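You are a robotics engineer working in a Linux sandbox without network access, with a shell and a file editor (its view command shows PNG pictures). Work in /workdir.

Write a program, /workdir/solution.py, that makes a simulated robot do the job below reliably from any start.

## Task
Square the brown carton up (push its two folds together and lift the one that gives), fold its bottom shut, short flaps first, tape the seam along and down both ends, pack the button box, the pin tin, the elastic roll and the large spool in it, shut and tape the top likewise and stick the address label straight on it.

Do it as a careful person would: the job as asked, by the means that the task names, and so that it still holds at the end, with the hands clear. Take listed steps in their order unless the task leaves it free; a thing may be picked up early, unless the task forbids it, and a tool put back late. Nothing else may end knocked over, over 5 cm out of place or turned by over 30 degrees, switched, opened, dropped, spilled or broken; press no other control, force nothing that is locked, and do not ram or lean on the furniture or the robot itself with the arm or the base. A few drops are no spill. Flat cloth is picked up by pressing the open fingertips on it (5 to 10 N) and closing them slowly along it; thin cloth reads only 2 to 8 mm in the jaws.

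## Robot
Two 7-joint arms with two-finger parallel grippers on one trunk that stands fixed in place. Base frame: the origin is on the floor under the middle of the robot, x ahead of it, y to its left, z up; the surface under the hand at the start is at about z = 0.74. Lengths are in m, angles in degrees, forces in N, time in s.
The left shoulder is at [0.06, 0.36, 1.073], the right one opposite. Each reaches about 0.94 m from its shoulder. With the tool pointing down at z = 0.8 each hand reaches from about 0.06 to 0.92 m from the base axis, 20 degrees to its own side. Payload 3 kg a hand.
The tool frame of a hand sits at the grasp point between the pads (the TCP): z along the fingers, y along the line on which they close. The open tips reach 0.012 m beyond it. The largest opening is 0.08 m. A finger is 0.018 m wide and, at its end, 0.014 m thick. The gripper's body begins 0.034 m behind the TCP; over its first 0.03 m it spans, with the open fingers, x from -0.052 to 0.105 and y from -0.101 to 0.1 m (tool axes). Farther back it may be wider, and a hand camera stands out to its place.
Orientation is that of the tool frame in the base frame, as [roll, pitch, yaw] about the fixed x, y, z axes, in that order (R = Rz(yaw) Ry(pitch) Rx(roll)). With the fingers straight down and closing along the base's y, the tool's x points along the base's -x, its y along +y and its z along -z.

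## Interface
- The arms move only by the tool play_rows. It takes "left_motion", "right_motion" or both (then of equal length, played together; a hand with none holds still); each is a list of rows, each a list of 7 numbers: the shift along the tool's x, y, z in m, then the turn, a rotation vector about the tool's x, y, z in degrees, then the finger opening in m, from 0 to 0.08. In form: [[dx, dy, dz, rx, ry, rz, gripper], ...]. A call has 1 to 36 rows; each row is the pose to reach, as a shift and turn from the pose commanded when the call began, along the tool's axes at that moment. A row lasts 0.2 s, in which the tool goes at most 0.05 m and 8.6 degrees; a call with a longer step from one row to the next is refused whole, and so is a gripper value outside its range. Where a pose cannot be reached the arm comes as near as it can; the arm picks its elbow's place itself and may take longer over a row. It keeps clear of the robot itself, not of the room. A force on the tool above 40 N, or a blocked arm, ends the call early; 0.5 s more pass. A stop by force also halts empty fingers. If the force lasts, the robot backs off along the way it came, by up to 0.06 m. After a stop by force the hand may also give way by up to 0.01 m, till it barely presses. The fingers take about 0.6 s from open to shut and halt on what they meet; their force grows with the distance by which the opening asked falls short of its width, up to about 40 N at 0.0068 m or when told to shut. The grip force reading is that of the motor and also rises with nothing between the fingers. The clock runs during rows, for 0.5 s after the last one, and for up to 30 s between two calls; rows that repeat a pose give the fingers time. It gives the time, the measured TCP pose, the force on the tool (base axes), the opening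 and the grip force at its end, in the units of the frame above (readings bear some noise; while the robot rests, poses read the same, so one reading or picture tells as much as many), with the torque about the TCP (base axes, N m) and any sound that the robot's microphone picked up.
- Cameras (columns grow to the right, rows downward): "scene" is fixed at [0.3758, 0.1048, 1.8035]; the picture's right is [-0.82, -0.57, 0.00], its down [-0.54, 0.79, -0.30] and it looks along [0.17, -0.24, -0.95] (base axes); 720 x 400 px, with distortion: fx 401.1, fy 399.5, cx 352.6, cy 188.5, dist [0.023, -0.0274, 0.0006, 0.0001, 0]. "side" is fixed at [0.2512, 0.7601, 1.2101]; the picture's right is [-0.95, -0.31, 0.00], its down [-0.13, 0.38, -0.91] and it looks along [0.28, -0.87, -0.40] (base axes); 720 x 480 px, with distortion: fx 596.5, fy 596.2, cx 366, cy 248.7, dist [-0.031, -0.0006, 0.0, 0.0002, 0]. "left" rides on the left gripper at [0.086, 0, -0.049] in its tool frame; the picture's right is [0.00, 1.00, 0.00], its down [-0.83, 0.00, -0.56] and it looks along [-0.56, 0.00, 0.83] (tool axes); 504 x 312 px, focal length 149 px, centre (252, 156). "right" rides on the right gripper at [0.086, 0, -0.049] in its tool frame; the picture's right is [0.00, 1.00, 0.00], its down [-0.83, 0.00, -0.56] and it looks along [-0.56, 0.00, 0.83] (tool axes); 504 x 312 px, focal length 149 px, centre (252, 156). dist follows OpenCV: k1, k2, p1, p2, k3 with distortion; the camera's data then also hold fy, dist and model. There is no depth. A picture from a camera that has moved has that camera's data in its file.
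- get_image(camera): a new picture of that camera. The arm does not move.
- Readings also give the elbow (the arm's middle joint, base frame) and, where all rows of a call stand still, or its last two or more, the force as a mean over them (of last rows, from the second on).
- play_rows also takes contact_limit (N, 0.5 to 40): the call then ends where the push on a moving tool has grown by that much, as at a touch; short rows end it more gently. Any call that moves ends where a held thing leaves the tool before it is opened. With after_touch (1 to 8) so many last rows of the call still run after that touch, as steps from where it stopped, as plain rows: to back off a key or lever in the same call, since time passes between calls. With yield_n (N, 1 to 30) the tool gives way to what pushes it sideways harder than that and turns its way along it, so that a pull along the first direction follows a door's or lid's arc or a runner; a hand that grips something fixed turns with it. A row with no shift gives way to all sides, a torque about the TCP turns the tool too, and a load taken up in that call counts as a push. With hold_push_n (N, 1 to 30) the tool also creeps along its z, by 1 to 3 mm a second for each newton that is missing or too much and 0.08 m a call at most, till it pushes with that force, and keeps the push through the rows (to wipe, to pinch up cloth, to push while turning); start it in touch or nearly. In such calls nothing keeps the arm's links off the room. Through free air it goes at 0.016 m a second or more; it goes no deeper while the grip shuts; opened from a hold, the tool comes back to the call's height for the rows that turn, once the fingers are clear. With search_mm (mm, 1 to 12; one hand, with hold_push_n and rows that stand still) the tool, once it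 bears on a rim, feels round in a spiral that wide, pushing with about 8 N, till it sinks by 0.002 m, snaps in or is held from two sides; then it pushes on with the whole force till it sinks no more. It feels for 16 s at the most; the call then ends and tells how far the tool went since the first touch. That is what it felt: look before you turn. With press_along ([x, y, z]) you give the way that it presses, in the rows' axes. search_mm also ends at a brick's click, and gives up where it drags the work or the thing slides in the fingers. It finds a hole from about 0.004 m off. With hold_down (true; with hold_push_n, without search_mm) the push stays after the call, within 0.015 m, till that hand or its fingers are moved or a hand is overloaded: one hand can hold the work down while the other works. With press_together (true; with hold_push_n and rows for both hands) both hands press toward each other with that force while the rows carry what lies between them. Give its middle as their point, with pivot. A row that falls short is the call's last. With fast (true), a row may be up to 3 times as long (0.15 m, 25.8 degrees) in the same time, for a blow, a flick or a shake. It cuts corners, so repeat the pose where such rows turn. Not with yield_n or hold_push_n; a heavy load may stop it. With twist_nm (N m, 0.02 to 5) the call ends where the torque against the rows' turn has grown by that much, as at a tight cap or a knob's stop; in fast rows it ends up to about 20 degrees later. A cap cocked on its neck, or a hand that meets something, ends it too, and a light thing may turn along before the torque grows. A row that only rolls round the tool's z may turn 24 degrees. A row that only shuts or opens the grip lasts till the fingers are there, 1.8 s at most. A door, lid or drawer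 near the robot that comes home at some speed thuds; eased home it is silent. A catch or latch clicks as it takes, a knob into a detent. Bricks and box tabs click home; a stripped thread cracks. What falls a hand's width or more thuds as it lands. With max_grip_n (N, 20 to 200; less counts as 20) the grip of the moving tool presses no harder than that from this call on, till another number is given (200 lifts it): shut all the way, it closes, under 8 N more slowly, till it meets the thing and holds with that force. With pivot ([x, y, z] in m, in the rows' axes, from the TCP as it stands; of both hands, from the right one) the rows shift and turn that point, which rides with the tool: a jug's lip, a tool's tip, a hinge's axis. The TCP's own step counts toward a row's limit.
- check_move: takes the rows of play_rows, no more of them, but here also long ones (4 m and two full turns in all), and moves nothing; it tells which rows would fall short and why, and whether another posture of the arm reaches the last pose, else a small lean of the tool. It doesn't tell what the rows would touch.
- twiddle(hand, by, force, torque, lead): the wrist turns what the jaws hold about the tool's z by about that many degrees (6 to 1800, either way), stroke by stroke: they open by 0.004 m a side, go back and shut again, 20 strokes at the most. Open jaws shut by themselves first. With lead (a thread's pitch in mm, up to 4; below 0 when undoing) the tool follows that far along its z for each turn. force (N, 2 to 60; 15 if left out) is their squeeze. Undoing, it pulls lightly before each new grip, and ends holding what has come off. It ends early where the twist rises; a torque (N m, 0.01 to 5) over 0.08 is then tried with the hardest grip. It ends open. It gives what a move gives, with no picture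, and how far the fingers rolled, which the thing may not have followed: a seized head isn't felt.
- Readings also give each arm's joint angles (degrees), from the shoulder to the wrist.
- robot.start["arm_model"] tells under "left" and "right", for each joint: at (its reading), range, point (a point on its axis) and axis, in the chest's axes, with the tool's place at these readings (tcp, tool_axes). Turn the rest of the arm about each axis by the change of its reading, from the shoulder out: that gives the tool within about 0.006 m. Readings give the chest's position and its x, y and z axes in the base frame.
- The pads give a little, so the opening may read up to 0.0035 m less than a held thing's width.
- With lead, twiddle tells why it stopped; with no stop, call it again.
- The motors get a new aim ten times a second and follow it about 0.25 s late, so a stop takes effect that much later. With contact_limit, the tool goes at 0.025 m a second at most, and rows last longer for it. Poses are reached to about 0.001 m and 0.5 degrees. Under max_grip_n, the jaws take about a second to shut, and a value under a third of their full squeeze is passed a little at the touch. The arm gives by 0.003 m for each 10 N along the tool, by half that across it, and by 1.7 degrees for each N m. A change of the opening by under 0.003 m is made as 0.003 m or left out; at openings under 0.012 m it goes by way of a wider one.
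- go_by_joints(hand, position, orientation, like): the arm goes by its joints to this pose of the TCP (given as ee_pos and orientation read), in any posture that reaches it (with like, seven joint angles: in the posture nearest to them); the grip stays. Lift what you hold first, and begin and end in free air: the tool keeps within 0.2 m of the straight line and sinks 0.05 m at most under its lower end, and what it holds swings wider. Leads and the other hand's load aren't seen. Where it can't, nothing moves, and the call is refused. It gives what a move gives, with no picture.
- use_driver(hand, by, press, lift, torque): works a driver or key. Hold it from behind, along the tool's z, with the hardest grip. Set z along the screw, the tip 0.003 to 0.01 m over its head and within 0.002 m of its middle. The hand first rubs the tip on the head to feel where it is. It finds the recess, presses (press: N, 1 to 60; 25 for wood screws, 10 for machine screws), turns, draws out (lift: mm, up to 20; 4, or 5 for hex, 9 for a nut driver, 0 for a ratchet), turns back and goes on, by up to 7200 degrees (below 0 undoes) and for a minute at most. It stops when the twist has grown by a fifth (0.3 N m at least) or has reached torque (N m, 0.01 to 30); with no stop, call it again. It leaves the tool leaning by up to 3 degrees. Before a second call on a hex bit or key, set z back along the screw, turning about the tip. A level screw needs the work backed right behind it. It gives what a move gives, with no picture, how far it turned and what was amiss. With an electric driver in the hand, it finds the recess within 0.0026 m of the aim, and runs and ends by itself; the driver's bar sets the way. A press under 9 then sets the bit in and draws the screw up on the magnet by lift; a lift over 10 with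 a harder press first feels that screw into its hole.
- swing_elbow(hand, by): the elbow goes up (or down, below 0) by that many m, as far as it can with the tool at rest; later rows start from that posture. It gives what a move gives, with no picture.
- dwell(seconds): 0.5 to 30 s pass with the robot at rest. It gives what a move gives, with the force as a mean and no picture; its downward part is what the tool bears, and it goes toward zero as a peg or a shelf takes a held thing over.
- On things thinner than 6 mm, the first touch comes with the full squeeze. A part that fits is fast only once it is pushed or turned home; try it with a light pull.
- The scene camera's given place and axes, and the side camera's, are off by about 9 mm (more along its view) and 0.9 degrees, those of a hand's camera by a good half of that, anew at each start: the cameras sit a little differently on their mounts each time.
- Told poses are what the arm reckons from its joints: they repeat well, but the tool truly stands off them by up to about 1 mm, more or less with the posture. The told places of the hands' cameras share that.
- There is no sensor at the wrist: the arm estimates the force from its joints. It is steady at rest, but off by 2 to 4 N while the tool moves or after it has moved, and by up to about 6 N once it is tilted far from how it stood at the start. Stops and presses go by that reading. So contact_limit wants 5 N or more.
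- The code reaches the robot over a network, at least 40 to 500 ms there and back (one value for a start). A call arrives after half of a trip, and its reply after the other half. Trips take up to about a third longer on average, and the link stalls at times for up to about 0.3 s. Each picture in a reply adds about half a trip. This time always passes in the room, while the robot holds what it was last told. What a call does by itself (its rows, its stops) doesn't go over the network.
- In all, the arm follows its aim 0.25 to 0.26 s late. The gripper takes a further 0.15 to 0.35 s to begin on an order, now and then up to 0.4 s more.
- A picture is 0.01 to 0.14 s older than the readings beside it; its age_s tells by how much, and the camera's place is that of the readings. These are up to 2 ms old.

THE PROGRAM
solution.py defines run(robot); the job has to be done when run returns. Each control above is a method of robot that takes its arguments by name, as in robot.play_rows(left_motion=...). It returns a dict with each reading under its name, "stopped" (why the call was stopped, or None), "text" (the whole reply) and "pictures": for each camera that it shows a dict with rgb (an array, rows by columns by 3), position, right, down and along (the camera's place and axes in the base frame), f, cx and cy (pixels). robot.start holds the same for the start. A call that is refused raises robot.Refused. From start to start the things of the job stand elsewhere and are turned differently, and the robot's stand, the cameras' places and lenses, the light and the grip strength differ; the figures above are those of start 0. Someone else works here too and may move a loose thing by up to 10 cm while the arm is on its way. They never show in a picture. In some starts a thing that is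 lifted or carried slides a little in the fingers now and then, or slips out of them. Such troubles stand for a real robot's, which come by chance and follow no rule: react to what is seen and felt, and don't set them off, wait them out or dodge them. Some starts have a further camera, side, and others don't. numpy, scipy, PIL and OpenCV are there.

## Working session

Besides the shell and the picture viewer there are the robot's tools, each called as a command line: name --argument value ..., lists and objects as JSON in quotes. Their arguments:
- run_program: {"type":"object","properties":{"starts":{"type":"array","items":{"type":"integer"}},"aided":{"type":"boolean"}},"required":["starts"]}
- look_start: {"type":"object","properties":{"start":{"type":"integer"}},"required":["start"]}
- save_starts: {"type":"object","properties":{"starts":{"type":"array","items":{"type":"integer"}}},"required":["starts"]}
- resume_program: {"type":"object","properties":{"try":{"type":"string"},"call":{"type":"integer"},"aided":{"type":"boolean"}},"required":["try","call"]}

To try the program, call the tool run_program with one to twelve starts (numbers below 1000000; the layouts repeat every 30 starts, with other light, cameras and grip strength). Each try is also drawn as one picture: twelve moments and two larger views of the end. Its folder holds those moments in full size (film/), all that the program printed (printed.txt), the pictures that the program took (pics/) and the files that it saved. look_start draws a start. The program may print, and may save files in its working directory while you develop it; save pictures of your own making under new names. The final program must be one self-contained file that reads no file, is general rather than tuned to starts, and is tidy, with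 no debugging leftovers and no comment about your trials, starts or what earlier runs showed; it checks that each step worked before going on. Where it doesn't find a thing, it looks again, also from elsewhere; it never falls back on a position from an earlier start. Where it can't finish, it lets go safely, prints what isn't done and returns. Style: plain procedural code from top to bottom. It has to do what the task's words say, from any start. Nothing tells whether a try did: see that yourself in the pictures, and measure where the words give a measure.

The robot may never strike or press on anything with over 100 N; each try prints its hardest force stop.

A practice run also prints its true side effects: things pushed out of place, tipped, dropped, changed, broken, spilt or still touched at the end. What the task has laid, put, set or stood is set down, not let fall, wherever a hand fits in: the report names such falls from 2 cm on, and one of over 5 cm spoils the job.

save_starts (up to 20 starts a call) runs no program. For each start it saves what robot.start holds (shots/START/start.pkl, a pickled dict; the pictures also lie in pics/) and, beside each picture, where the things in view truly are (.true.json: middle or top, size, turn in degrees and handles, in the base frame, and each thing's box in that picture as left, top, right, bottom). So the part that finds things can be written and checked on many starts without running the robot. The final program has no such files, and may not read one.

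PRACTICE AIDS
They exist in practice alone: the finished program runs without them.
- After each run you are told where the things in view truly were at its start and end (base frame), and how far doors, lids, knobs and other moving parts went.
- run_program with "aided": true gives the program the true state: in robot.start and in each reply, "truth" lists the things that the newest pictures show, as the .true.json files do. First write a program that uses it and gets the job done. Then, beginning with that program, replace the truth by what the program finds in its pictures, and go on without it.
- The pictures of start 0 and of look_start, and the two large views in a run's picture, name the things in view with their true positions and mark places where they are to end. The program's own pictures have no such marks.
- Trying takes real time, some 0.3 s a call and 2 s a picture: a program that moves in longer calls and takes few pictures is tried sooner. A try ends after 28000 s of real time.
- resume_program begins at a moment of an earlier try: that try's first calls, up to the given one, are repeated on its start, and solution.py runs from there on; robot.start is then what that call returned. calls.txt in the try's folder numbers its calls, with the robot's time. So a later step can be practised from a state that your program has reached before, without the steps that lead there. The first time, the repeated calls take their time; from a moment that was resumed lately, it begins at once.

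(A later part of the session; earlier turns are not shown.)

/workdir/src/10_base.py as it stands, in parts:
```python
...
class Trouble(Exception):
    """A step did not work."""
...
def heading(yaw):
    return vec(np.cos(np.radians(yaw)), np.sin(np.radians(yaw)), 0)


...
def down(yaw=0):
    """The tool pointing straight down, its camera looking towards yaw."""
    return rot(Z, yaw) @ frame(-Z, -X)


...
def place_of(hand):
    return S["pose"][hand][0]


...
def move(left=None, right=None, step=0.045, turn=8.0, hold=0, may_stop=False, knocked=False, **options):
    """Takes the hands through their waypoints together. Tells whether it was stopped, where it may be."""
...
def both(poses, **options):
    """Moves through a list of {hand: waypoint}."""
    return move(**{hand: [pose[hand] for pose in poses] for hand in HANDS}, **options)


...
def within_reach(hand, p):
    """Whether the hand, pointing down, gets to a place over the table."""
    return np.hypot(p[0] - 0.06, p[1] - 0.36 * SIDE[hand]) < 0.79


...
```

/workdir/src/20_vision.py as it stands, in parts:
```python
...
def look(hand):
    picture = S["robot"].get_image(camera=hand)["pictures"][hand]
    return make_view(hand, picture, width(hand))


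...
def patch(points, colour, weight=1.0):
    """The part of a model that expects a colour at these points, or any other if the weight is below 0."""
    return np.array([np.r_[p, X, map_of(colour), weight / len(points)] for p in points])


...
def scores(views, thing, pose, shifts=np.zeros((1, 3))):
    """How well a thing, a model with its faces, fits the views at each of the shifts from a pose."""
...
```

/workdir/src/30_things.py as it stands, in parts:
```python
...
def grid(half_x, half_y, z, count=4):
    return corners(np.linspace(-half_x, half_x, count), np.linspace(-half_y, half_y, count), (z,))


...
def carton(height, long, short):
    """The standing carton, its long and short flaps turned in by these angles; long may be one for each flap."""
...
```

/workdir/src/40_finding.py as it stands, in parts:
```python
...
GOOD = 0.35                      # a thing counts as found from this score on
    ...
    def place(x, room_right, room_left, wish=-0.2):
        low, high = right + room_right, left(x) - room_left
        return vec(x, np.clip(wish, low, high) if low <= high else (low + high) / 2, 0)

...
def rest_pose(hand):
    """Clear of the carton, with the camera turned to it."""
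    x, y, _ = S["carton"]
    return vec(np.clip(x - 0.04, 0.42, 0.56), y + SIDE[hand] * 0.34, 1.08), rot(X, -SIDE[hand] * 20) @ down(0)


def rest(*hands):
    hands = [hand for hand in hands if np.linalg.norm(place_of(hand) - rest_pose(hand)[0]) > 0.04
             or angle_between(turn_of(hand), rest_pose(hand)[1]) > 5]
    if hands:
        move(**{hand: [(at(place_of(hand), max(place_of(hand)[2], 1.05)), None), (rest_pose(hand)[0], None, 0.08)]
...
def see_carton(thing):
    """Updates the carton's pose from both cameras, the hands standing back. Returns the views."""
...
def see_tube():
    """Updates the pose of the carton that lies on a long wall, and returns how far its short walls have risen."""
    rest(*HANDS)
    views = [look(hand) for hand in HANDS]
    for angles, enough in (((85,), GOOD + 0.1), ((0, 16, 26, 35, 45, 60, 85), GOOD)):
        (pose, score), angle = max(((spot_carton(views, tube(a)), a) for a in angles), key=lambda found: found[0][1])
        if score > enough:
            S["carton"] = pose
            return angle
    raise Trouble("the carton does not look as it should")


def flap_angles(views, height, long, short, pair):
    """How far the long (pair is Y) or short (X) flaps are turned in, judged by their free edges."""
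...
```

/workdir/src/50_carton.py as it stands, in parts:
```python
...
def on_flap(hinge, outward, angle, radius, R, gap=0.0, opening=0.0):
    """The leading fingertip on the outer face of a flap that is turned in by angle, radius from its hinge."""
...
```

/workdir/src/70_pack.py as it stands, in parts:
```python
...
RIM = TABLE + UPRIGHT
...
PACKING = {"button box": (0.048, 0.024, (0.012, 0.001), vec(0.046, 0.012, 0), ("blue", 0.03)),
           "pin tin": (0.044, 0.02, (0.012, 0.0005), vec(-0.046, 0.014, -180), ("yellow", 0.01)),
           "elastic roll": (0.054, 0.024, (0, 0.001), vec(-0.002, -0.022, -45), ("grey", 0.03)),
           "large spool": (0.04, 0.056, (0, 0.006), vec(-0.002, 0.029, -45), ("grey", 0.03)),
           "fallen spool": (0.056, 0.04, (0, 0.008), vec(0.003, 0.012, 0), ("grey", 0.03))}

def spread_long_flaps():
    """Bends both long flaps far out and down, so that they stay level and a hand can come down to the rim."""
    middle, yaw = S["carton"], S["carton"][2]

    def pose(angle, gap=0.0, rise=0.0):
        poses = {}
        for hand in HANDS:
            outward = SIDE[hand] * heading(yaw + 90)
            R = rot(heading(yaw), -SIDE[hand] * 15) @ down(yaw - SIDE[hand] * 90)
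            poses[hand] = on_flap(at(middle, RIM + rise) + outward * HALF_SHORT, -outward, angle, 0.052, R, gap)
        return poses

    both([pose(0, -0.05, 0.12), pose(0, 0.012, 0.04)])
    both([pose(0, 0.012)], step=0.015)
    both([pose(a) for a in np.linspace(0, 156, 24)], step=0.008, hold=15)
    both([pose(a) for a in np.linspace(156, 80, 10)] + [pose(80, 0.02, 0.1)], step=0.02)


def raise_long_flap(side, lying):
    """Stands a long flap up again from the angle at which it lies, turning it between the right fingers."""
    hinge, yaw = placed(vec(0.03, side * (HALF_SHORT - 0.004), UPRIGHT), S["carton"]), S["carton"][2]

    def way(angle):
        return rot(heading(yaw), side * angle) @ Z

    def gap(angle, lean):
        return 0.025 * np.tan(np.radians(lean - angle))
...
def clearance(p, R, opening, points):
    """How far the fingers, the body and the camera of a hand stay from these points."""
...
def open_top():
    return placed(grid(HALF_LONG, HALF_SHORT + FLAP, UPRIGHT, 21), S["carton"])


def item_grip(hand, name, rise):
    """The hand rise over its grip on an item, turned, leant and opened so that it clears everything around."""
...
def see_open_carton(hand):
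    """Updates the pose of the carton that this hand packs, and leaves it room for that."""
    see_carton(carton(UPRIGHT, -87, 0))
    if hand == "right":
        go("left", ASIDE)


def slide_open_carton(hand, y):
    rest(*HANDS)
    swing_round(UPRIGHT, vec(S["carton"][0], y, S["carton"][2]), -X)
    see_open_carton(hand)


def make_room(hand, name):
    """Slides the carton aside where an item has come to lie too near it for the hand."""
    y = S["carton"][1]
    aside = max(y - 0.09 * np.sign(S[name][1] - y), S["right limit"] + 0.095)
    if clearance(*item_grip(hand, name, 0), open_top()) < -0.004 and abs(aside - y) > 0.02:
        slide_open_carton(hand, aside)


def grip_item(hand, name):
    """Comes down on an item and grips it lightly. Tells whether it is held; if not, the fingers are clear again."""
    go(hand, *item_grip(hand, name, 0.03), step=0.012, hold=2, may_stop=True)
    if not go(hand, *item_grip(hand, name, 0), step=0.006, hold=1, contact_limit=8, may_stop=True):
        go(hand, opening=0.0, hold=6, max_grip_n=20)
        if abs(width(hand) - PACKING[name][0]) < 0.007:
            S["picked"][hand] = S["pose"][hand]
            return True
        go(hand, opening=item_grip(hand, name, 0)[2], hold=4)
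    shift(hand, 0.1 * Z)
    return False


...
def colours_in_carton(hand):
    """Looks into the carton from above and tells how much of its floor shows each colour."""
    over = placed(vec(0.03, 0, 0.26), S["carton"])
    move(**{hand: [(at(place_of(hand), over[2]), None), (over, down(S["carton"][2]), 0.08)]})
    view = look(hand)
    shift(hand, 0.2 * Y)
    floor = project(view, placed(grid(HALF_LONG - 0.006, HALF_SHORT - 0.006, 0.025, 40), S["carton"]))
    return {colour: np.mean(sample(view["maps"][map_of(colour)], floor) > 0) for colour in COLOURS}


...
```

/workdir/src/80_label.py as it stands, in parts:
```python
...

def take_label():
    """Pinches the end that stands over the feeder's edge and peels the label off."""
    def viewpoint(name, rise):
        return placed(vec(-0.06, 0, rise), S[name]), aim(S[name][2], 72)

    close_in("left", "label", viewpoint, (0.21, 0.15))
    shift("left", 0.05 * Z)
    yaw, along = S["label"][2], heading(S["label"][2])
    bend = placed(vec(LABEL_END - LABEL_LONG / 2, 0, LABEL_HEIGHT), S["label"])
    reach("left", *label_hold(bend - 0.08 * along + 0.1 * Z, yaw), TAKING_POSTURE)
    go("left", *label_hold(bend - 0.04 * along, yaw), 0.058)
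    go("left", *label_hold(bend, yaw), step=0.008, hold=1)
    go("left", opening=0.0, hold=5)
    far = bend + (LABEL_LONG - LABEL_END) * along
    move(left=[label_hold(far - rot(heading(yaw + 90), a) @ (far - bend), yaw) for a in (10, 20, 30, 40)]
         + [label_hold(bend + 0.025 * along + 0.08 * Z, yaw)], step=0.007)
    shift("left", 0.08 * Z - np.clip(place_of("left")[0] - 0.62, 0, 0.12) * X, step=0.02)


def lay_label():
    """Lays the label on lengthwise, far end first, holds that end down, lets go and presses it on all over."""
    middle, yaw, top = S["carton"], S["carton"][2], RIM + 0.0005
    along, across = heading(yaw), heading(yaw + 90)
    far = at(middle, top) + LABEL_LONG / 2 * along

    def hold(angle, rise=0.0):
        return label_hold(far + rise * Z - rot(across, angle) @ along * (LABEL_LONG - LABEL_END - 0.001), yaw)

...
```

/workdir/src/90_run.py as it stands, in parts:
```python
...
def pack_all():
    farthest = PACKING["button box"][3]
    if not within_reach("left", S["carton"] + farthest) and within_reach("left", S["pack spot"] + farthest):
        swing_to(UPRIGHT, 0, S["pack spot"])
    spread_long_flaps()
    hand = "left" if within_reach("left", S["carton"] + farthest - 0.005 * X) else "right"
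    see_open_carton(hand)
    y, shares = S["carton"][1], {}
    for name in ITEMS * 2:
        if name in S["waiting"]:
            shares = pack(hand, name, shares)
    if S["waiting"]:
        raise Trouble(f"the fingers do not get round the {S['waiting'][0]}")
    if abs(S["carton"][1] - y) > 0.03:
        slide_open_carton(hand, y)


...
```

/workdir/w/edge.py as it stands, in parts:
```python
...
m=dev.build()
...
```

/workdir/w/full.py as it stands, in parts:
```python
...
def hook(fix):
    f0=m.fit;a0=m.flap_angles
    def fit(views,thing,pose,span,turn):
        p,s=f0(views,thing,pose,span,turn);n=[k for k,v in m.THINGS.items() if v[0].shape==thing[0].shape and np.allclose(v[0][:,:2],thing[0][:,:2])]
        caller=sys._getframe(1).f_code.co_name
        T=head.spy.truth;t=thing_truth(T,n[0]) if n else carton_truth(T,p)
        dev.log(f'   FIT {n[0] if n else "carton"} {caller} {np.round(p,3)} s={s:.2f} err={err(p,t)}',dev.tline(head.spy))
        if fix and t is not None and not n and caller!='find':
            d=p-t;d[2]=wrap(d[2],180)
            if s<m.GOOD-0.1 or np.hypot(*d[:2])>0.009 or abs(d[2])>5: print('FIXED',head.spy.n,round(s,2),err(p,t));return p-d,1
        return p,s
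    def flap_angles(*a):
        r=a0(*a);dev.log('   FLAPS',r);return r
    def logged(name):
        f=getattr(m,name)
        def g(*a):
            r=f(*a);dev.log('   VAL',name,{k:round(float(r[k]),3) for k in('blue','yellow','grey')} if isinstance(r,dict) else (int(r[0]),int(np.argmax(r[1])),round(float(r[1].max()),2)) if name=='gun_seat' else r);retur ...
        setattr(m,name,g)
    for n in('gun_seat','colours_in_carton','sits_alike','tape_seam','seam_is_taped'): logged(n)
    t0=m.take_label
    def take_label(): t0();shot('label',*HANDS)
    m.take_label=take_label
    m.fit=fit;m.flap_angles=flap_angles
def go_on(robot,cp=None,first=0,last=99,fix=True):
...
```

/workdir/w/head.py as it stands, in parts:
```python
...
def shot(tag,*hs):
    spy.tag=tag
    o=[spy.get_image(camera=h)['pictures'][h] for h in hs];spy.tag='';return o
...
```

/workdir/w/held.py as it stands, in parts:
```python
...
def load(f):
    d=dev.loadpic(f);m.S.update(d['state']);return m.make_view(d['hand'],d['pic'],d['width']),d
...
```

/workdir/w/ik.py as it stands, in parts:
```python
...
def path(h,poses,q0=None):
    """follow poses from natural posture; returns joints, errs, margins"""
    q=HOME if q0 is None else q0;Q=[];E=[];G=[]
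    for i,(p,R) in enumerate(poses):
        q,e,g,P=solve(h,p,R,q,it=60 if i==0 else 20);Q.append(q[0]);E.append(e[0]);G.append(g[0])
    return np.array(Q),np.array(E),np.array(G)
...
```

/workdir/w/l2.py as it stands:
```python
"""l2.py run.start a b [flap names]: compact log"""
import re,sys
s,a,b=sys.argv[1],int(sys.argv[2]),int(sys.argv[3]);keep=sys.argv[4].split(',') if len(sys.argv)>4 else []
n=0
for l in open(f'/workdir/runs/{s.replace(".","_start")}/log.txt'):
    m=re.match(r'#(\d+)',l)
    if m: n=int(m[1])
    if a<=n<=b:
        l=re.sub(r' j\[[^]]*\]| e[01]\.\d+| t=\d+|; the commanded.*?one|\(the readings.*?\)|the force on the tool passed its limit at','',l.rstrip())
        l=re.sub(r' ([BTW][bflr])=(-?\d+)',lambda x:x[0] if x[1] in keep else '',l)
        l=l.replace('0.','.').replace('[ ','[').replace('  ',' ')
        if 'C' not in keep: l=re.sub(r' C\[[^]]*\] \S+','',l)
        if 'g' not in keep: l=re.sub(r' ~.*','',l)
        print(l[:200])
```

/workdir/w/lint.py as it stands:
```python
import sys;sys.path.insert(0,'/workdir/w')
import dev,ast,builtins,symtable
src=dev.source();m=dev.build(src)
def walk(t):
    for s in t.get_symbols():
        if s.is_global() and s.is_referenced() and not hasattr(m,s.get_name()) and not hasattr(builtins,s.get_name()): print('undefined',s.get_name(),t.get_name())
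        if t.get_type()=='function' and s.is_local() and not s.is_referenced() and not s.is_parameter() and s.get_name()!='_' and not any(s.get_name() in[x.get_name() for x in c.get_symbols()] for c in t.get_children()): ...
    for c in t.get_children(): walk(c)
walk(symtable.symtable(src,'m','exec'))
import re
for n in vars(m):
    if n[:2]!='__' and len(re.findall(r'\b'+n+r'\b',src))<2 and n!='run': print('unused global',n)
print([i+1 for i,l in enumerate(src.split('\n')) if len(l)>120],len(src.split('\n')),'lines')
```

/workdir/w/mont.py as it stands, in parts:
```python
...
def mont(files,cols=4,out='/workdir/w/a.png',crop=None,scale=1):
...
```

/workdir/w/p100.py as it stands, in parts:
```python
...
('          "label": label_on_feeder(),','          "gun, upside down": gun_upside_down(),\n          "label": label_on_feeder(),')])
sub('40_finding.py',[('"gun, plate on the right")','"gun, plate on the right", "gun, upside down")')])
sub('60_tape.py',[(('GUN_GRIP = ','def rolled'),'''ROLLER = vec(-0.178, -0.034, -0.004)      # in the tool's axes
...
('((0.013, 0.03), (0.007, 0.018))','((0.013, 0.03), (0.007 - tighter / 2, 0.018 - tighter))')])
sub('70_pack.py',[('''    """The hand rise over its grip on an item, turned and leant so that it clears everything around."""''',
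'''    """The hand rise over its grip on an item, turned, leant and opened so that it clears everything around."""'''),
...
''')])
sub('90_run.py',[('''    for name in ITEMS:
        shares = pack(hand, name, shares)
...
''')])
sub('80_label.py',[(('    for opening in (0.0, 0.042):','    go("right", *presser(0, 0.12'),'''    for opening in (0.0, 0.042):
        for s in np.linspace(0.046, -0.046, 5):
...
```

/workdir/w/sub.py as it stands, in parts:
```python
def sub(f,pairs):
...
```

```bash
cd /workdir; python w/l2.py 105.116 194 262 | grep -v "FIT\|reach:\|rest:" | cut -c1-150 | sed 's/F\[[^]]*\]//g' | head -48
```

```text
#194 spread_long_flaps:1480 L[.505 -.077 .991]  w.0/17 R[.506 -.322 .99 ]  w.0/26
#201 close_in:954 L[.482 .066 .906]  w79.7
#203 close_in:954 L[.483 .066 .816]  w79.7
#205 grip_item:1564 L[.483 .067 .801]  w67.7
#206 grip_item:1565 L[.482 .067 .771]  w67.7
#207 grip_item:1566 L[.482 .067 .771]  w46.7/17
#208 let_into_carton:1594 L[.483 .067 .792]  w46.7/17
#209 let_into_carton:1595 L[.537 -.189 .908]  w46.7/17
#210 let_into_carton:1597 L[.551 -.185 .835]  w46.7/17
#211 let_into_carton:1599 L[.551 -.185 .81 ]  w46.7/17 !! stopped in row 10 (left hand): the force on the tool changed by as much as was asked
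#212 let_into_carton:1608 L[.551 -.184 .811]  w53.7
#213 let_into_carton:1609 L[.536 -.188 .899]  w53.7
#214 colours_in_carton:1616 L[.534 -.197 .999]  w79.7
#216 colours_in_carton:1618 L[.535 .004 1. ]  w79.7
  VAL colours_in_carton {'blue': .103, 'yellow': .0, 'grey': .019}
#218 close_in:954 L[.586 .071 .903]  w79.7
#220 close_in:954 L[.585 .07 .813]  w79.7
#222 grip_item:1564 L[.586 .071 .798]  w63.8
#223 grip_item:1565 L[.585 .071 .768]  w63.8
#224 grip_item:1566 L[.585 .071 .768]  w44.7/19
#225 let_into_carton:1594 L[.585 .071 .787]  w44.7/20
#226 let_into_carton:1595 L[.477 .014 .905]  w38.8 !! heard: thud | stopped in row 27 (left hand): the held thing left the tool
#227 colours_in_carton:1616 L[.532 -.187 1. ]  w8.1
#228 colours_in_carton:1616 L[.535 -.197 1. ]  w8.1
#230 colours_in_carton:1618 L[.534 .002 1. ]  w8.1
  VAL colours_in_carton {'blue': .109, 'yellow': .0, 'grey': .02}
#231 look_around:924 L[.534 .003 1. ]  w8.1
#232 look_around:926 L[.49 .014 1.06 ]  w8.1
#234 look_around:926 L[.56 .153 1.06 ]  w8.1
#238 swing_round:1208 R[.402 -.2 .96 ]  w49.6
#239 swing_round:1209 R[.403 -.2 .902]  w49.6
#240 swing_round:1210 R[.402 -.2 .901]  w3.2/32
#241 swing_round:1213 R[.403 -.29 .901]  w3.1/32
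#242 swing_round:1214 R[.403 -.29 .901]  w4.1
#243 swing_round:1215 R[.402 -.29 .961]  w4.1
#250 close_in:954 L[.464 -.012 .895]  w8.1
#252 close_in:954 L[.464 -.013 .804]  w8.1
#254 grip_item:1564 L[.464 -.013 .79 ]  w63.9
#255 grip_item:1565 L[.464 -.012 .76 ]  w63.9
#256 grip_item:1566 L[.464 -.012 .76 ]  w43.9/18
#257 let_into_carton:1594 L[.463 -.012 .779]  w43.9/18
#258 let_into_carton:1595 L[.472 -.069 .905]  w43.9/18
#259 let_into_carton:1595 L[.473 -.279 .904]  w43.9/18
#260 let_into_carton:1597 L[.46 -.275 .834]  w43.9/18
#261 let_into_carton:1599 L[.46 -.275 .811]  w43.9/18 !! stopped in row 10 (left hand): the force on the tool changed by as much as was asked;
#262 let_into_carton:1608 L[.46 -.276 .811]  w49.8
```

```bash
cd /workdir; ls runs/105_start48/ runs/105_start48/pics | head -30 | tr '\n' ' '; ls runs/105_start*/ | grep label | head -4; cat w/mont.py
```

```text
runs/105_start48/: calls.txt cp_1.pkl cp_10.pkl cp_11.pkl cp_2.pkl cp_3.pkl cp_4.pkl cp_5.pkl cp_6.pkl cp_7.pkl cp_8.pkl cp_9.pkl film film.png log.txt p002_l_look_from.pkl p002_l_look_from.png p003_r_look_from.pkl p003_r_look_from.png p005_l_look_from.pkl p005_l_look_from.png p006_r_look_from.pkl p006_r_look_from.png p008_l_look_from.pkl p008_l_look_from.png p009_r_look_from.pkl p009_r_look_from.png p011_l_look_from.pkl p011_l_look_from.png p424_l_label.pkl
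p424_l_label.png
p425_r_label.pkl
p425_r_label.png
import sys,cv2,numpy as np
def mont(files,cols=4,out='/workdir/w/a.png',crop=None,scale=1):
    ims=[]
    for f in files:
        im=cv2.imread(f) if isinstance(f,str) else f
        if crop: im=im[crop[0]:crop[1],crop[2]:crop[3]]
        im=cv2.resize(im,None,fx=scale,fy=scale).copy()
        if isinstance(f,str): cv2.putText(im,f.split('start')[-1][:14],(2,12),0,0.45,(0,255,0),1)
        ims.append(im)
    while len(ims)%cols: ims.append(np.zeros_like(ims[0]))
    cv2.imwrite(out,np.vstack([np.hstack(ims[i:i+cols]) for i in range(0,len(ims),cols)]))
```

```bash
cd /workdir; python - <<'E'
import sys,glob;sys.path.insert(0,'w')
from mont import mont
f=sorted(glob.glob('runs/105_start*/p*_l_label.png'))[:6]+sorted(glob.glob('runs/105_start*/p*_r_label.png'))[:3]
mont(f,3,scale=0.9)
E
```

```text
(no output)
```

View /workdir/w/a.png

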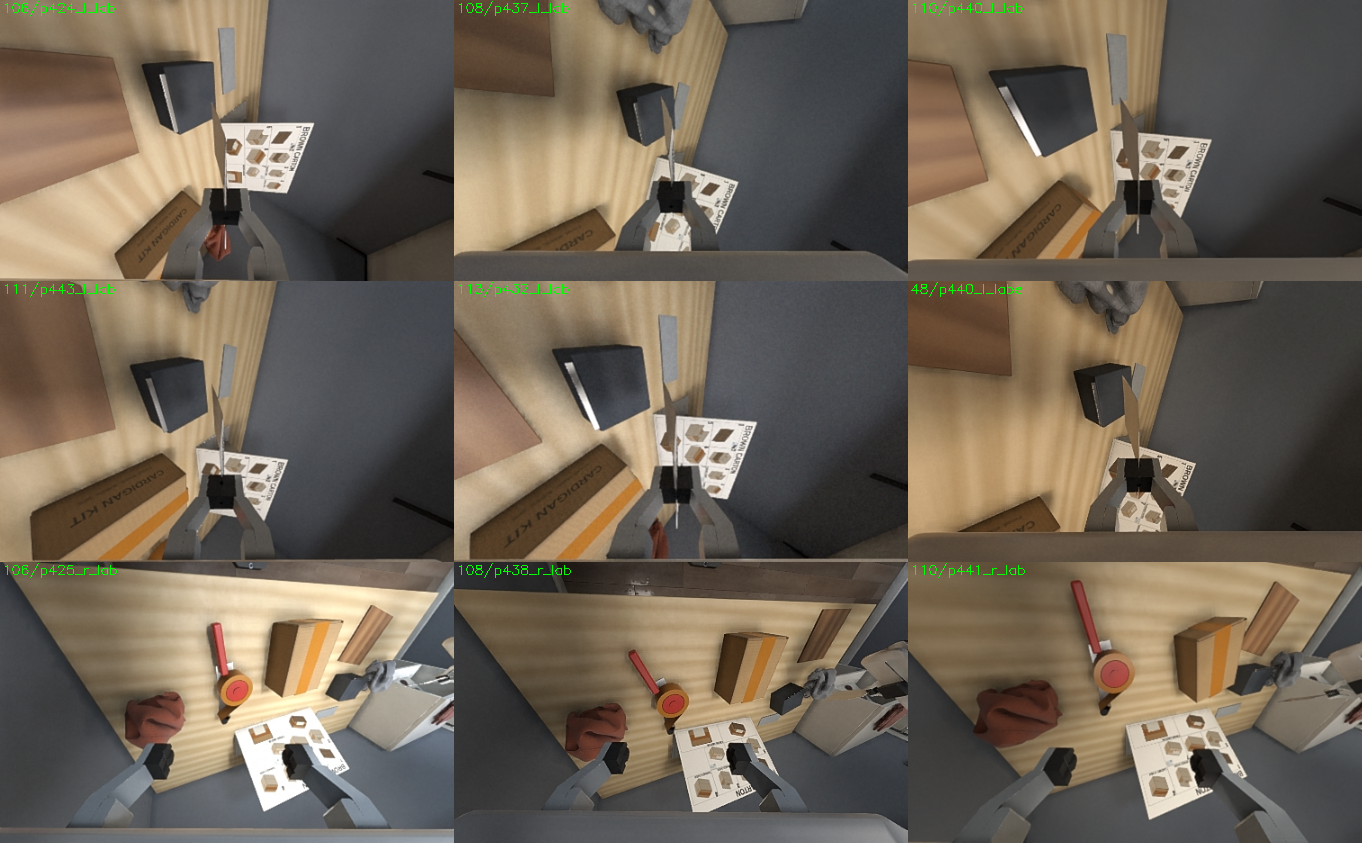

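```bash
cd /workdir; sed -n 60,200p src/20_vision.py; sed -n 1,25p w/fa.py
```

```text
                           corners((-0.014, 0.014), (side * half, side * (half + 0.031)), (-0.035,))])
    free = np.ones(view["rgb"].shape[:2], np.float32)
    for part in parts:
        free[spanned(view, p + part @ R.T)] = 0
    return free


def tones(rgb):
    """Brightness, redness and yellowness, as logarithms."""
    red, green, blue = np.moveaxis(np.log(rgb + 4), -1, 0)
    return np.stack([green, red - green, green - blue], -1)


def edge_maps(rgb):
    level = cv2.GaussianBlur(rgb, (0, 0), 4) + 12
    slopes = [cv2.Sobel(rgb, -1, i, 1 - i, scale=1 / 8) / level for i in (1, 0)]
    slopes = [s @ np.float32([[0.3, 2, 0], [0.4, -2, 1.5], [0.3, 0, -1.5]]) for s in slopes]
    angles = np.arange(EDGE_MAPS) * np.pi / EDGE_MAPS
    across = np.array([np.linalg.norm(slopes[1] * np.cos(a) - slopes[0] * np.sin(a), axis=2) for a in angles])
    strength = np.maximum(across - 0.7 * np.roll(across, EDGE_MAPS // 2, 0) - 0.005, 0)
    return strength / (strength + 0.06)


def colour_maps(tone):
    """From -1 to 1 for each of COLOURS; tone is taken relative to the table's."""
    return np.clip([np.min([(tone @ measure - limit) / margin for measure, limit, margin in limits], 0)
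                    for limits in COLOURS.values()], -1, 1)


def map_of(colour):
    return EDGE_MAPS + list(COLOURS).index(colour)


def table_tone(view, tone):
    """The table's tone. Its hue is learnt from a hand's first picture, its brightness taken from each."""
    if view["hand"] not in S["wood"]:
        pixels = project(view, corners(np.linspace(0.5, 0.72, 40), np.linspace(-0.7, 0.4, 110), (TABLE,)))
        seen = sample(tone, pixels)[sample(view["free"], pixels) > 0.99]
        seen = seen[seen[:, 0] > np.percentile(seen[:, 0], 75) - 0.35]
        by_warmth = seen[np.argsort(seen[:, 1] + seen[:, 2])]
        S["wood"][view["hand"]] = np.median(by_warmth[len(seen) // 8:len(seen) * 5 // 9], 0)
    wood = S["wood"][view["hand"]]
    alike = tone[(abs(tone - wood) < (0.5, 0.035, 0.05)).all(-1) & (view["free"] > 0), 0]
    return vec(np.percentile(alike, 80) if len(alike) > 3000 else wood[0], *wood[1:]) - vec(0.05, 0, 0)


def make_view(hand, picture, opening):
    rgb = cv2.GaussianBlur(picture["rgb"].astype(np.float32), (0, 0), 0.6)
    origin, axes = np.array(picture["position"]), np.array([picture[k] for k in ("right", "down", "along")]).T
    view = {"hand": hand, "rgb": rgb, "opening": opening, "origin": origin, "axes": axes,
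            "tool": (origin - axes @ MOUNT_AXES.T @ MOUNT, axes @ MOUNT_AXES.T),
            "focal": picture["f"], "centre": vec(picture["cx"], picture["cy"])}
    view["free"] = free_pixels(view)
    tone = tones(cv2.GaussianBlur(rgb, (0, 0), 0.8))
    view["tone"] = (tone - table_tone(view, tone)).astype(np.float32)
    view["maps"] = np.concatenate([edge_maps(rgb), colour_maps(view["tone"])]).astype(np.float32)
    return view


def look(hand):
    picture = S["robot"].get_image(camera=hand)["pictures"][hand]
    return make_view(hand, picture, width(hand))


def edges(*points, closed=False, spacing=0.005):
    """The part of a model that expects an edge along a line through these points."""
    points = np.array(points + points[:1] * closed, float)
    rows = []
        count = max(1, round(np.linalg.norm(b - a) / spacing))
        rows += [np.r_[a + (b - a) * (k + 0.5) / count, unit(b - a), -1, 1] for k in range(count)]
    return np.array(rows)


def patch(points, colour, weight=1.0):
    """The part of a model that expects a colour at these points, or any other if the weight is below 0."""
    return np.array([np.r_[p, X, map_of(colour), weight / len(points)] for p in points])


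def rectangle(half_x, half_y, z):
    return corners((half_x, -half_x), (half_y, -half_y), (z,))[[0, 1, 3, 2]]


def circle(radius, z, count=24):
    return np.array([at(radius * heading(360 * k / count), z) for k in range(count)])


def placed(points, pose):
    """Points over the table in a thing's own axes, in the base frame; pose is x, y and yaw."""
    return points @ rot(Z, pose[2]).T + at(pose, TABLE)


def hidden(points, origin, faces):
    """Which points lie behind one of the rectangular faces, seen from origin."""
    covered = np.zeros(len(points), bool)
    rays = points - origin
    for face in faces:
        a, b = face[1] - face[0], face[3] - face[0]
        normal = unit(np.cross(a, b))
        share = (face[0] - origin) @ normal / (rays @ normal + 1e-12)
        hit = origin + share[:, None] * rays - face[0]
        covered |= ((share > 0) & ((1 - share) * abs(rays @ normal) > 0.001)
                    & (0 < hit @ a) & (hit @ a < a @ a) & (0 < hit @ b) & (hit @ b < b @ b))
    return covered


def in_sight(view, model, pose, faces):
    """The model's rows that its own faces do not hide, with places and ways in the base frame."""
    rows = np.c_[placed(model[:, :3], pose), model[:, 3:6] @ rot(Z, pose[2]).T, model[:, 6:]]
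    keep = ~hidden(rows[:, :3], camera(view)[0], [placed(face, pose) for face in faces])
    return rows[keep], keep


def on_maps(view, rows, pixels):
    """What the rows' maps show at these pixels, and how far each pixel is in sight."""
    du, dv = (project(view, rows[:, :3] + 0.002 * rows[:, 3:6]) - project(view, rows[:, :3])).T
    layer = np.where(rows[:, 6] < 0, np.round(np.arctan2(dv, du) / np.pi * EDGE_MAPS) % EDGE_MAPS, rows[:, 6])
    height, breadth = view["free"].shape
    seen = sample(view["free"], pixels)
    stacked = pixels + np.c_[0 * layer, layer * height].astype(np.float32)
    return sample(view["maps"].reshape(-1, breadth), stacked) * seen, seen


def scores(views, thing, pose, shifts=np.zeros((1, 3))):
    """How well a thing, a model with its faces, fits the views at each of the shifts from a pose."""
    total, weight = 0, 0.05 * (1 + len(views)) * abs(thing[0][:, 7]).sum()
    for view in views:
        rows, _ = in_sight(view, thing[0], pose, thing[1])
        if len(rows):
            values, seen = on_maps(view, rows, project(view, rows[:, :3] + shifts[:, None]))
            total, weight = total + values @ rows[:, 7], weight + seen @ abs(rows[:, 7])
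    return total / weight + np.zeros(len(shifts))


def search(views, thing, pose, spans, step, turn):
    """The pose that fits best within spans (in x, y and yaw) of the given one, and its score."""
    xs, ys, turns = (size * np.arange(-round(span / size), round(span / size) + 1)
                     for span, size in zip(spans, (step, step, turn)))
    shifts = corners(xs, ys, (0,))
    table = np.array([scores(views, thing, pose + t * Z, shifts) for t in turns])
    i, j = np.unravel_index(table.argmax(), table.shape)
from held import *
for d in sorted(glob.glob('/workdir/runs/104_start*')+glob.glob('/workdir/runs/102_start6[134]')):
    L=open(d+'/log.txt').read();cp={int(a):int(b) for a,b in re.findall(r'checkpoint (\d+) (\d+)',L)}
    if 7 not in cp: continue
    fs=[f for f in sorted(glob.glob(d+'/p*_l_see_carton.png')) if cp[7]-2<=int(re.search(r'p(\d+)_l',f)[1])][:2];o=d[-3:]
    for k,fl in enumerate(fs):
        n=int(re.search(r'p(\d+)_l',fl)[1])
        try: (a,da),(b,db)=load(fl),load(fl.replace('p%03d_l'%n,'p%03d_r'%(n+1)))
        except Exception: continue
        V=[a,b];prior=(-87,-12)[k];pose,s=m.spot_carton(V,m.carton(m.UPRIGHT,prior,0));m.S['carton']=pose
        T={**da['truth'],**db['truth']};t=[T.get(f'brown carton {x} top flap',{}).get('now',0) for x in('front','back')]
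        o+=f' | s{s:.2f} {m.flap_angles(V,m.UPRIGHT,prior,0,m.Y)} true {np.round(t)}'
    print(o)
```

```bash
cd /workdir; python - <<'E'
import sys;sys.path.insert(0,'w')
from sub import sub
sub('40_finding.py',[('''((0, 16, 26, 35, 45, 60, 85), GOOD)):''','''((0, 16, 26, 35, 45, 60, 85), GOOD),
                           (range(0, 90, 4), GOOD - 0.07)):''')])
sub('70_pack.py',[(('def spread_long_flaps():','def raise_long_flap'),'''def spread_long_flaps():
    """Bends both long flaps far out and down, so that they stay level and a hand can come down to the rim.

    The fingertips roll on the flaps without sliding, which keeps the light carton in its place.
    """
    def pose(angle, gap=0.0, rise=0.0):
        yaw, poses = S["carton"][2], {}
        radius = np.interp(angle, (15, 45, 75, 105, 156), (0.053, 0.0485, 0.0452, 0.044, 0.051))
        for hand in HANDS:
            outward = SIDE[hand] * heading(yaw + 90)
            R = rot(heading(yaw), -SIDE[hand] * 15) @ down(yaw - SIDE[hand] * 90)
            poses[hand] = on_flap(at(S["carton"], RIM + rise) + outward * HALF_SHORT, -outward, angle, radius, R, gap)
        return poses

    for _ in range(3):
        both([pose(0, -0.05, 0.12), pose(0, 0.012, 0.04)])
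        both([pose(0, 0.012)], step=0.015)
        if not both([pose(a) for a in np.linspace(0, 156, 24)], step=0.008, hold=15, may_stop=True):
            both([pose(a) for a in np.linspace(156, 80, 10)] + [pose(80, 0.02, 0.1)], step=0.02)
        if flap_angles(see_carton(carton(UPRIGHT, -87, 0)), UPRIGHT, -87, 0, Y).max() < -65:
            return
    raise Trouble("the long flaps do not stay spread")


'''),
(('    y = S["carton"][1]\n    aside','def grip_item'),'''    x, y, _ = S["carton"]
    asides = [aside for aside in y - np.sign(S[name][1] - y) * vec(0.09, 0.07, 0.05, 0.03)
              if aside > S["right limit"] + 0.095 and within_reach(hand, (x + max(PACKING[name][3][0], 0), aside))]
    if asides and clearance(*item_grip(hand, name, 0), open_top()) < -0.004:
        slide_open_carton(hand, asides[0])


'''),
('''    move(**{hand: [(at(place_of(hand), over[2]), None), (over, down(S["carton"][2]), 0.08)]})
''','''    go(hand, at(place_of(hand), 0.96), may_stop=True)
    go(hand, over, down(S["carton"][2]), 0.08, may_stop=True)
''')])
sub('90_run.py',[('''    see_open_carton(hand)
    y, shares''','''    if hand == "right":
        go("left", ASIDE)
    y, shares''')])
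sub('80_label.py',[('def take_label():','def peel_label():'),('def lay_label():','''def take_label():
    face = patch(grid(0.025, 0.03, LABEL_HEIGHT) + 0.025 * X, "white"), []
    for _ in range(3):
        peel_label()
        if scores([look("left")], face, S["label"])[0] < 0.3:
            return
    raise Trouble("the label does not come off its feeder")


def lay_label():''')])
E
python w/lint.py | tail -1; cat w/held.py | head -20; cat > w/lb.py <<'E'
from held import *
import pickle
for f in sorted(glob.glob('/workdir/runs/105_start*/p*_l_label.png')):
    d=f.rsplit('/',1)[0];v,_=load(f);cp=pickle.load(open(d+'/cp_11.pkl','rb'))
    face=m.patch(m.grid(0.025,0.03,m.LABEL_HEIGHT)+0.025*m.X,'white'),[]
    g=sorted(glob.glob(d+'/p*_l_still_there.png'))[-1];w,_=load(g)
    print(d[-3:],np.round(m.scores([v],face,cp['label']),2),'before',np.round(m.scores([w],face,cp['label']),2))
E
cd w; python lb.py
```

```text
[] 1894 lines
from edge import *
import re,os
def load(f):
    d=dev.loadpic(f);m.S.update(d['state']);return m.make_view(d['hand'],d['pic'],d['width']),d
if __name__=='__main__':
  for fl in sorted(glob.glob('/workdir/runs/102_start*/p*_l_see_held_carton.png'))+sorted(glob.glob('/workdir/runs/099_start*/p*_l_see_held_carton.png')):
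    n=int(re.search(r'p(\d+)_l',fl)[1]);fr=fl.replace('p%03d_l'%n,'p%03d_r'%(n+1))
    (a,d),(b,_)=load(fl),load(fr)
    h=m.UPRIGHT if d['truth']['brown carton']['centre'][2]<0.82 else m.BOTTOM_UP
    V=[a,b];pose,s=m.fit(V,m.carton(h,90,90),m.S['carton'],0.014,7);m.S['carton']=pose
    faces=m.carton(h,90,90)[1];way=-m.Y
    others=[f for f in faces if not np.allclose(f[0],m.flap(h,way,0)[0])]
    r=[m.scores(V,(m.edges(*f[[1,2,3,0]]),others+[f]),pose)[0] for f in (m.flap(h,way,x) for x in range(0,92,2))]
    print(fl[14:29].replace('_start','.'),n,'top' if h<.15 else 'bot','s%.2f'%s,'best',2*np.argmax(r),'up %.2f'%max(r[:30]),'down %.2f'%max(r[40:]))
  mont(['/workdir/runs/102_start48/p424_l_see_held_carton.png','/workdir/runs/102_start48/p425_r_see_held_carton.png','/workdir/runs/102_start48/p501_r_see_held_carton.png'],3)
106 [-0.91] before [0.91]
108 [-0.87] before [0.78]
110 [-0.91] before [0.91]
111 [-0.9] before [0.91]
113 [-0.87] before [0.91]
t48 [-0.82] before [0.88]
t79 [-0.91] before [0.91]
t92 [-0.83] before [0.86]
t99 [-0.81] before [0.74]
```

```bash
cd /workdir; sed -i 's/UPRIGHT, -87, 0, Y).max() < -65:/UPRIGHT, -87, 0, Y).max() < -50:/' src/70_pack.py; python - <<'E'
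s=open('w/full.py').read()
s=s.replace("    t0=m.take_label\n    def take_label(): t0();shot('label',*HANDS)\n    m.take_label=take_label\n","")
open('w/full.py','w').write(s)
E
python w/lint.py | tail -1; cp -r src old/src_106; df -h /workdir | tail -1
```

```text
[] 1894 lines
/dev/vda        252G  5.5G   76G   7% /
```

run_program --starts '[88,103,116,120,121,122,124,125,127,130,132,134]' --aided true

```text
start 88: the program ran to its end; ended at 1105 s after 477 calls; force stops 0; side effects: button box was let fall 4 cm into its place; pin tin was let fall 4 cm into its place; elastic roll was let fall 4 cm into its place; picture: runs/106_start88/film.png
truly, at the start (base frame, m): brown carton middle [0.474, -0.131, 0.742], turned -70.0 degrees; button box middle [0.396, 0.202, 0.76], turned -87.0 degrees; brown carton inside top [0.432, -0.146, 0.813], turned -70.0 degrees; pin tin middle [0.396, 0.098, 0.758], turned -95.0 degrees; elastic roll middle [0.484, 0.202, 0.76], turned -90.0 degrees; large spool middle [0.484, 0.098, 0.776], turned -90.0 degrees; address label middle [0.609, 0.158, 0.815], turned -123.0 degrees; brown carton back wall middle [0.522, -0.262, 0.751], turned to 178.0 degrees (shut 90.0, open 0.0); brown carton back top flap middle [0.603, -0.233, 0.751], turned to 0.0 degrees (shut 90.0, open 0.0); brown carton left wall middle [0.464, -0.103, 0.748], turned to 2.0 degrees (shut 90.0, open 0.0); brown carton front top flap middle [0.555, -0.101, 0.742], turned to 0.0 degrees (shut 90.0, open 0.0); brown carton left top flap middle [0.541, -0.074, 0.748], turned to 0.0 degrees (shut 90.0, open 0.0); brown carton back bottom flap middle [0.441, -0.292, 0.751], turned to 0.0 degrees (shut 90.0, open 0.0); brown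 carton front bottom flap middle [0.393, -0.16, 0.742], turned to 0.0 degrees (shut 90.0, open 0.0); brown carton left bottom flap middle [0.386, -0.131, 0.748], turned to 0.0 degrees (shut 90.0, open 0.0); red tape gun middle [0.499, -0.436, 0.769], turned -5.0 degrees
truly, at the end (base frame, m): brown carton middle [0.52, -0.135, 0.792], turned 17.0 degrees; button box middle [0.594, -0.174, 0.759], turned 18.0 degrees; brown carton inside top [0.54, -0.204, 0.748], turned 17.0 degrees; pin tin middle [0.48, -0.211, 0.757], turned -164.0 degrees; elastic roll middle [0.546, -0.231, 0.755], turned -71.0 degrees; large spool middle [0.532, -0.185, 0.771], turned -69.0 degrees; address label middle [0.541, -0.205, 0.845], turned -74.0 degrees; red tape gun middle [0.499, -0.438, 0.769], turned -6.0 degrees; label feeder middle [0.63, 0.144, 0.777], turned -123.0 degrees; notions board middle [0.44, 0.15, 0.744], turned -90.0 degrees; orange shorts middle [0.625, -0.694, 0.782], its own corners (two of the hem, then the upper outer ends) [[0.577, -0.667, 0.741], [0.612, -0.751, 0.741], [0.663, -0.719, 0.744], [0.662, -0.669, 0.741]], the middle of its top edge [0.699, -0.675, 0.742], 19% lying open; brown carton front top flap middle [0.53, -0.169, 0.843], turned to 90.3 degrees (shut 90.0, open 0.0); brown carton back top flap middle [0.553, -0.238, 0.843], turned to 90.2 degrees (shut 90.0, open 0.0); brown carton back wall middle [0.563, -0.272, 0.792], turned to 91.0 degrees (shut 90.0, open 0.0); brown carton left top flap middle [0.478, -0.222, 0.839], turned to 90.0 degrees (shut 90.0, open 0.0); grey cardigan middle [0.645, 0.359, 0.768], its own corners (two of the hem, then the upper outer ends) [[0.653, 0.433, 0.743], [0.715, 0.28, 0.743], [0.644, 0.305,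 0.745], [0.588, 0.361, 0.742]], the middle of its top edge [0.702, 0.387, 0.742], 16% lying open
truly, parts that move: brown carton back wall turns from 90 (shut) to 0 (open) degrees: 178 at the start, 45 to 178 on the way, 91 at the end; brown carton back top flap turns from 90 (shut) to 0 (open) degrees: 0 at the start, -149.7 to 90.4 on the way, 90.2 at the end; brown carton left wall turns from 90 (shut) to 0 (open) degrees: 2 at the start, 2 to 135 on the way, 89 at the end; brown carton front top flap turns from 90 (shut) to 0 (open) degrees: 0 at the start, -152.7 to 90.4 on the way, 90.3 at the end; brown carton left top flap turns from 90 (shut) to 0 (open) degrees: 0 at the start, 0 to 155.4 on the way, 90 at the end; brown carton back bottom flap turns from 90 (shut) to 0 (open) degrees: 0 at the start, 0 to 90.5 on the way, 90 at the end; brown carton front bottom flap turns from 90 (shut) to 0 (open) degrees: 0 at the start, -0.1 to 90.5 on the way, 90 at the end; brown carton left bottom flap turns from 90 (shut) to 0 (open) degrees: 0 at the start, 0 to 146.6 on the way, 89.7 at the end
cps {1: 15, 2: 49, 3: 62, 4: 114, 5: 164, 6: 185, 7: 278, 8: 324, 9: 377, 10: 426, 11: 477} t=1104

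start 103: the program ran to its end; ended at 1108 s after 477 calls; force stops 1, the hardest at 40 N; side effects: button box was let fall 3 cm into its place; pin tin was let fall 4 cm into its place; elastic roll was let fall 4 cm into its place; picture: runs/106_start103/film.png
truly, at the start (base frame, m): brown carton middle [0.558, -0.079, 0.742], turned -99.0 degrees; button box middle [0.446, 0.252, 0.76], turned -87.0 degrees; brown carton inside top [0.514, -0.072, 0.813], turned -99.0 degrees; pin tin middle [0.446, 0.148, 0.758], turned -95.0 degrees; elastic roll middle [0.534, 0.252, 0.76], turned -90.0 degrees; large spool middle [0.534, 0.148, 0.776], turned -90.0 degrees; address label middle [0.642, 0.158, 0.815], turned -90.0 degrees; label feeder middle [0.668, 0.158, 0.777], turned -90.0 degrees; notions board middle [0.49, 0.2, 0.744], turned -90.0 degrees; grey cardigan middle [0.695, 0.409, 0.768], its own corners (two of the hem, then the upper outer ends) [[0.703, 0.483, 0.743], [0.765, 0.33, 0.743], [0.694, 0.354, 0.745], [0.638, 0.411, 0.742]], the middle of its top edge [0.753, 0.436, 0.742], 16% lying open; brown carton left wall middle [0.562, -0.05, 0.748], turned to 2.0 degrees (shut 90.0, open 0.0); brown carton left bottom flap middle [0.481, -0.037, 0.748], turned to 0.0 degrees (shut 90.0, open 0.0); brown carton front bottom flap middle [0.472, -0.066, 0.742], turned to 0.0 degrees (shut 90.0, open 0.0); brown carton back wall middle [0.535, -0.218, 0.751], turned to 178.0 degrees (shut 90.0, open 0.0); brown carton left top flap middle [0.644, -0.063, 0.748], turned to 0.0 degrees (shut 90.0, open 0.0); brown carton front top flap middle [0.643, -0.093, 0.742], turned to 0.0 degrees (shut 90.0, open 0.0)
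truly, at the end (base frame, m): brown carton middle [0.552, -0.135, 0.792], turned 8.0 degrees; button box middle [0.622, -0.187, 0.759], turned 10.0 degrees; brown carton inside top [0.562, -0.206, 0.748], turned 8.0 degrees; pin tin middle [0.504, -0.203, 0.757], turned -170.0 degrees; elastic roll middle [0.568, -0.235, 0.756], turned -82.0 degrees; large spool middle [0.558, -0.185, 0.771], turned -81.0 degrees; address label middle [0.565, -0.205, 0.845], turned -80.0 degrees; label feeder middle [0.668, 0.158, 0.777], turned -90.0 degrees; red tape gun middle [0.552, -0.425, 0.769], turned 13.0 degrees; notions board middle [0.49, 0.2, 0.744], turned -90.0 degrees; orange shorts middle [0.675, -0.645, 0.782], its own corners (two of the hem, then the upper outer ends) [[0.627, -0.617, 0.741], [0.661, -0.701, 0.741], [0.713, -0.669, 0.744], [0.712, -0.62, 0.741]], the middle of its top edge [0.749, -0.625, 0.742], 19% lying open; brown carton front top flap middle [0.557, -0.17, 0.843], turned to 90.3 degrees (shut 90.0, open 0.0); brown carton back top flap middle [0.574, -0.241, 0.843], turned to 90.2 degrees (shut 90.0, open 0.0); brown carton back wall middle [0.579, -0.276, 0.792], turned to 92.5 degrees (shut 90.0, open 0.0); brown carton left top flap middle [0.5, -0.214, 0.839], turned to 90.0 degrees (shut 90.0, open 0.0); brown carton right top flap middle [0.631, -0.197, 0.839], turned to 90.0 degrees (shut 90.0, open 0.0)
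truly, parts that move: brown carton left wall turns from 90 (shut) to 0 (open) degrees: 2 at the start, 2 to 133.9 on the way, 87.5 at the end; brown carton left bottom flap turns from 90 (shut) to 0 (open) degrees: 0 at the start, 0 to 151.4 on the way, 89.7 at the end; brown carton front bottom flap turns from 90 (shut) to 0 (open) degrees: 0 at the start, 0 to 90.4 on the way, 90 at the end; brown carton back wall turns from 90 (shut) to 0 (open) degrees: 178 at the start, 46.1 to 178 on the way, 92.5 at the end; brown carton left top flap turns from 90 (shut) to 0 (open) degrees: 0 at the start, 0 to 147.3 on the way, 90 at the end; brown carton front top flap turns from 90 (shut) to 0 (open) degrees: 0 at the start, -151.5 to 90.4 on the way, 90.3 at the end; brown carton back bottom flap turns from 90 (shut) to 0 (open) degrees: 0 at the start, 0 to 90.4 on the way, 90 at the end; brown carton back top flap turns from 90 (shut) to 0 (open) degrees: 0 at the start, -151 to 90.3 on the way, 90.2 at the end
cps {1: 15, 2: 49, 3: 62, 4: 115, 5: 170, 6: 191, 7: 274, 8: 321, 9: 374, 10: 426, 11: 477} t=1106

start 116: the program ran to its end; ended at 1190 s after 514 calls; force stops 0; side effects: button box was let fall 3 cm into its place; pin tin was let fall 4 cm into its place; elastic roll was let fall 4 cm into its place; picture: runs/106_start116/film.png
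truly, at the start (base frame, m): brown carton middle [0.552, -0.135, 0.742], turned -70.0 degrees; button box middle [0.494, 0.066, 0.76], turned 5.0 degrees; brown carton inside top [0.51, -0.15, 0.813], turned -70.0 degrees; pin tin middle [0.598, 0.07, 0.758], turned -3.0 degrees; elastic roll middle [0.491, 0.154, 0.76], turned 2.0 degrees; large spool middle [0.595, 0.158, 0.776], turned 2.0 degrees; address label middle [0.736, 0.146, 0.815], turned -93.0 degrees; brown carton left bottom flap middle [0.464, -0.135, 0.748], turned to 0.0 degrees (shut 90.0, open 0.0); brown carton front bottom flap middle [0.471, -0.164, 0.742], turned to 0.0 degrees (shut 90.0, open 0.0); brown carton left wall middle [0.541, -0.106, 0.748], turned to 2.0 degrees (shut 90.0, open 0.0); brown carton back bottom flap middle [0.519, -0.296, 0.751], turned to 0.0 degrees (shut 90.0, open 0.0); brown carton back wall middle [0.6, -0.266, 0.751], turned to 178.0 degrees (shut 90.0, open 0.0); brown carton left top flap middle [0.619, -0.078, 0.748], turned to 0.0 degrees (shut 90.0, open 0.0); brown carton front top flap middle [0.633, -0.105, 0.742], turned to 0.0 degrees (shut 90.0, open 0.0); brown carton back top flap middle [0.681, -0.236, 0.751], turned to 0.0 degrees (shut 90.0, open 0.0); notions board middle [0.545, 0.112, 0.744], turned 2.0 degrees
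truly, at the end (base frame, m): brown carton middle [0.564, -0.143, 0.792], turned 8.0 degrees; button box middle [0.634, -0.193, 0.759], turned -170.0 degrees; brown carton inside top [0.573, -0.214, 0.748], turned 8.0 degrees; pin tin middle [0.517, -0.212, 0.757], turned -173.0 degrees; elastic roll middle [0.577, -0.242, 0.755], turned 10.0 degrees; large spool middle [0.572, -0.195, 0.771], turned 10.0 degrees; address label middle [0.583, -0.214, 0.845], turned -82.0 degrees; red tape gun middle [0.574, -0.492, 0.769], turned 9.0 degrees; notions board middle [0.545, 0.112, 0.744], turned 2.0 degrees; label feeder middle [0.762, 0.145, 0.777], turned -93.0 degrees; orange shorts middle [0.725, -0.694, 0.782], its own corners (two of the hem, then the upper outer ends) [[0.677, -0.667, 0.741], [0.712, -0.751, 0.741], [0.763, -0.719, 0.744], [0.762, -0.669, 0.741]], the middle of its top edge [0.799, -0.675, 0.742], 19% lying open; brown carton back top flap middle [0.581, -0.249, 0.843], turned to 90.2 degrees (shut 90.0, open 0.0); brown carton front top flap middle [0.569, -0.178, 0.843], turned to 90.3 degrees (shut 90.0, open 0.0); brown carton back wall middle [0.586, -0.285, 0.792], turned to 91.2 degrees (shut 90.0, open 0.0); brown carton left top flap middle [0.509, -0.222, 0.839], turned to 90.0 degrees (shut 90.0, open 0.0); brown carton right top flap middle [0.64, -0.205, 0.839], turned to 90.0 degrees (shut 90.0, open 0.0)
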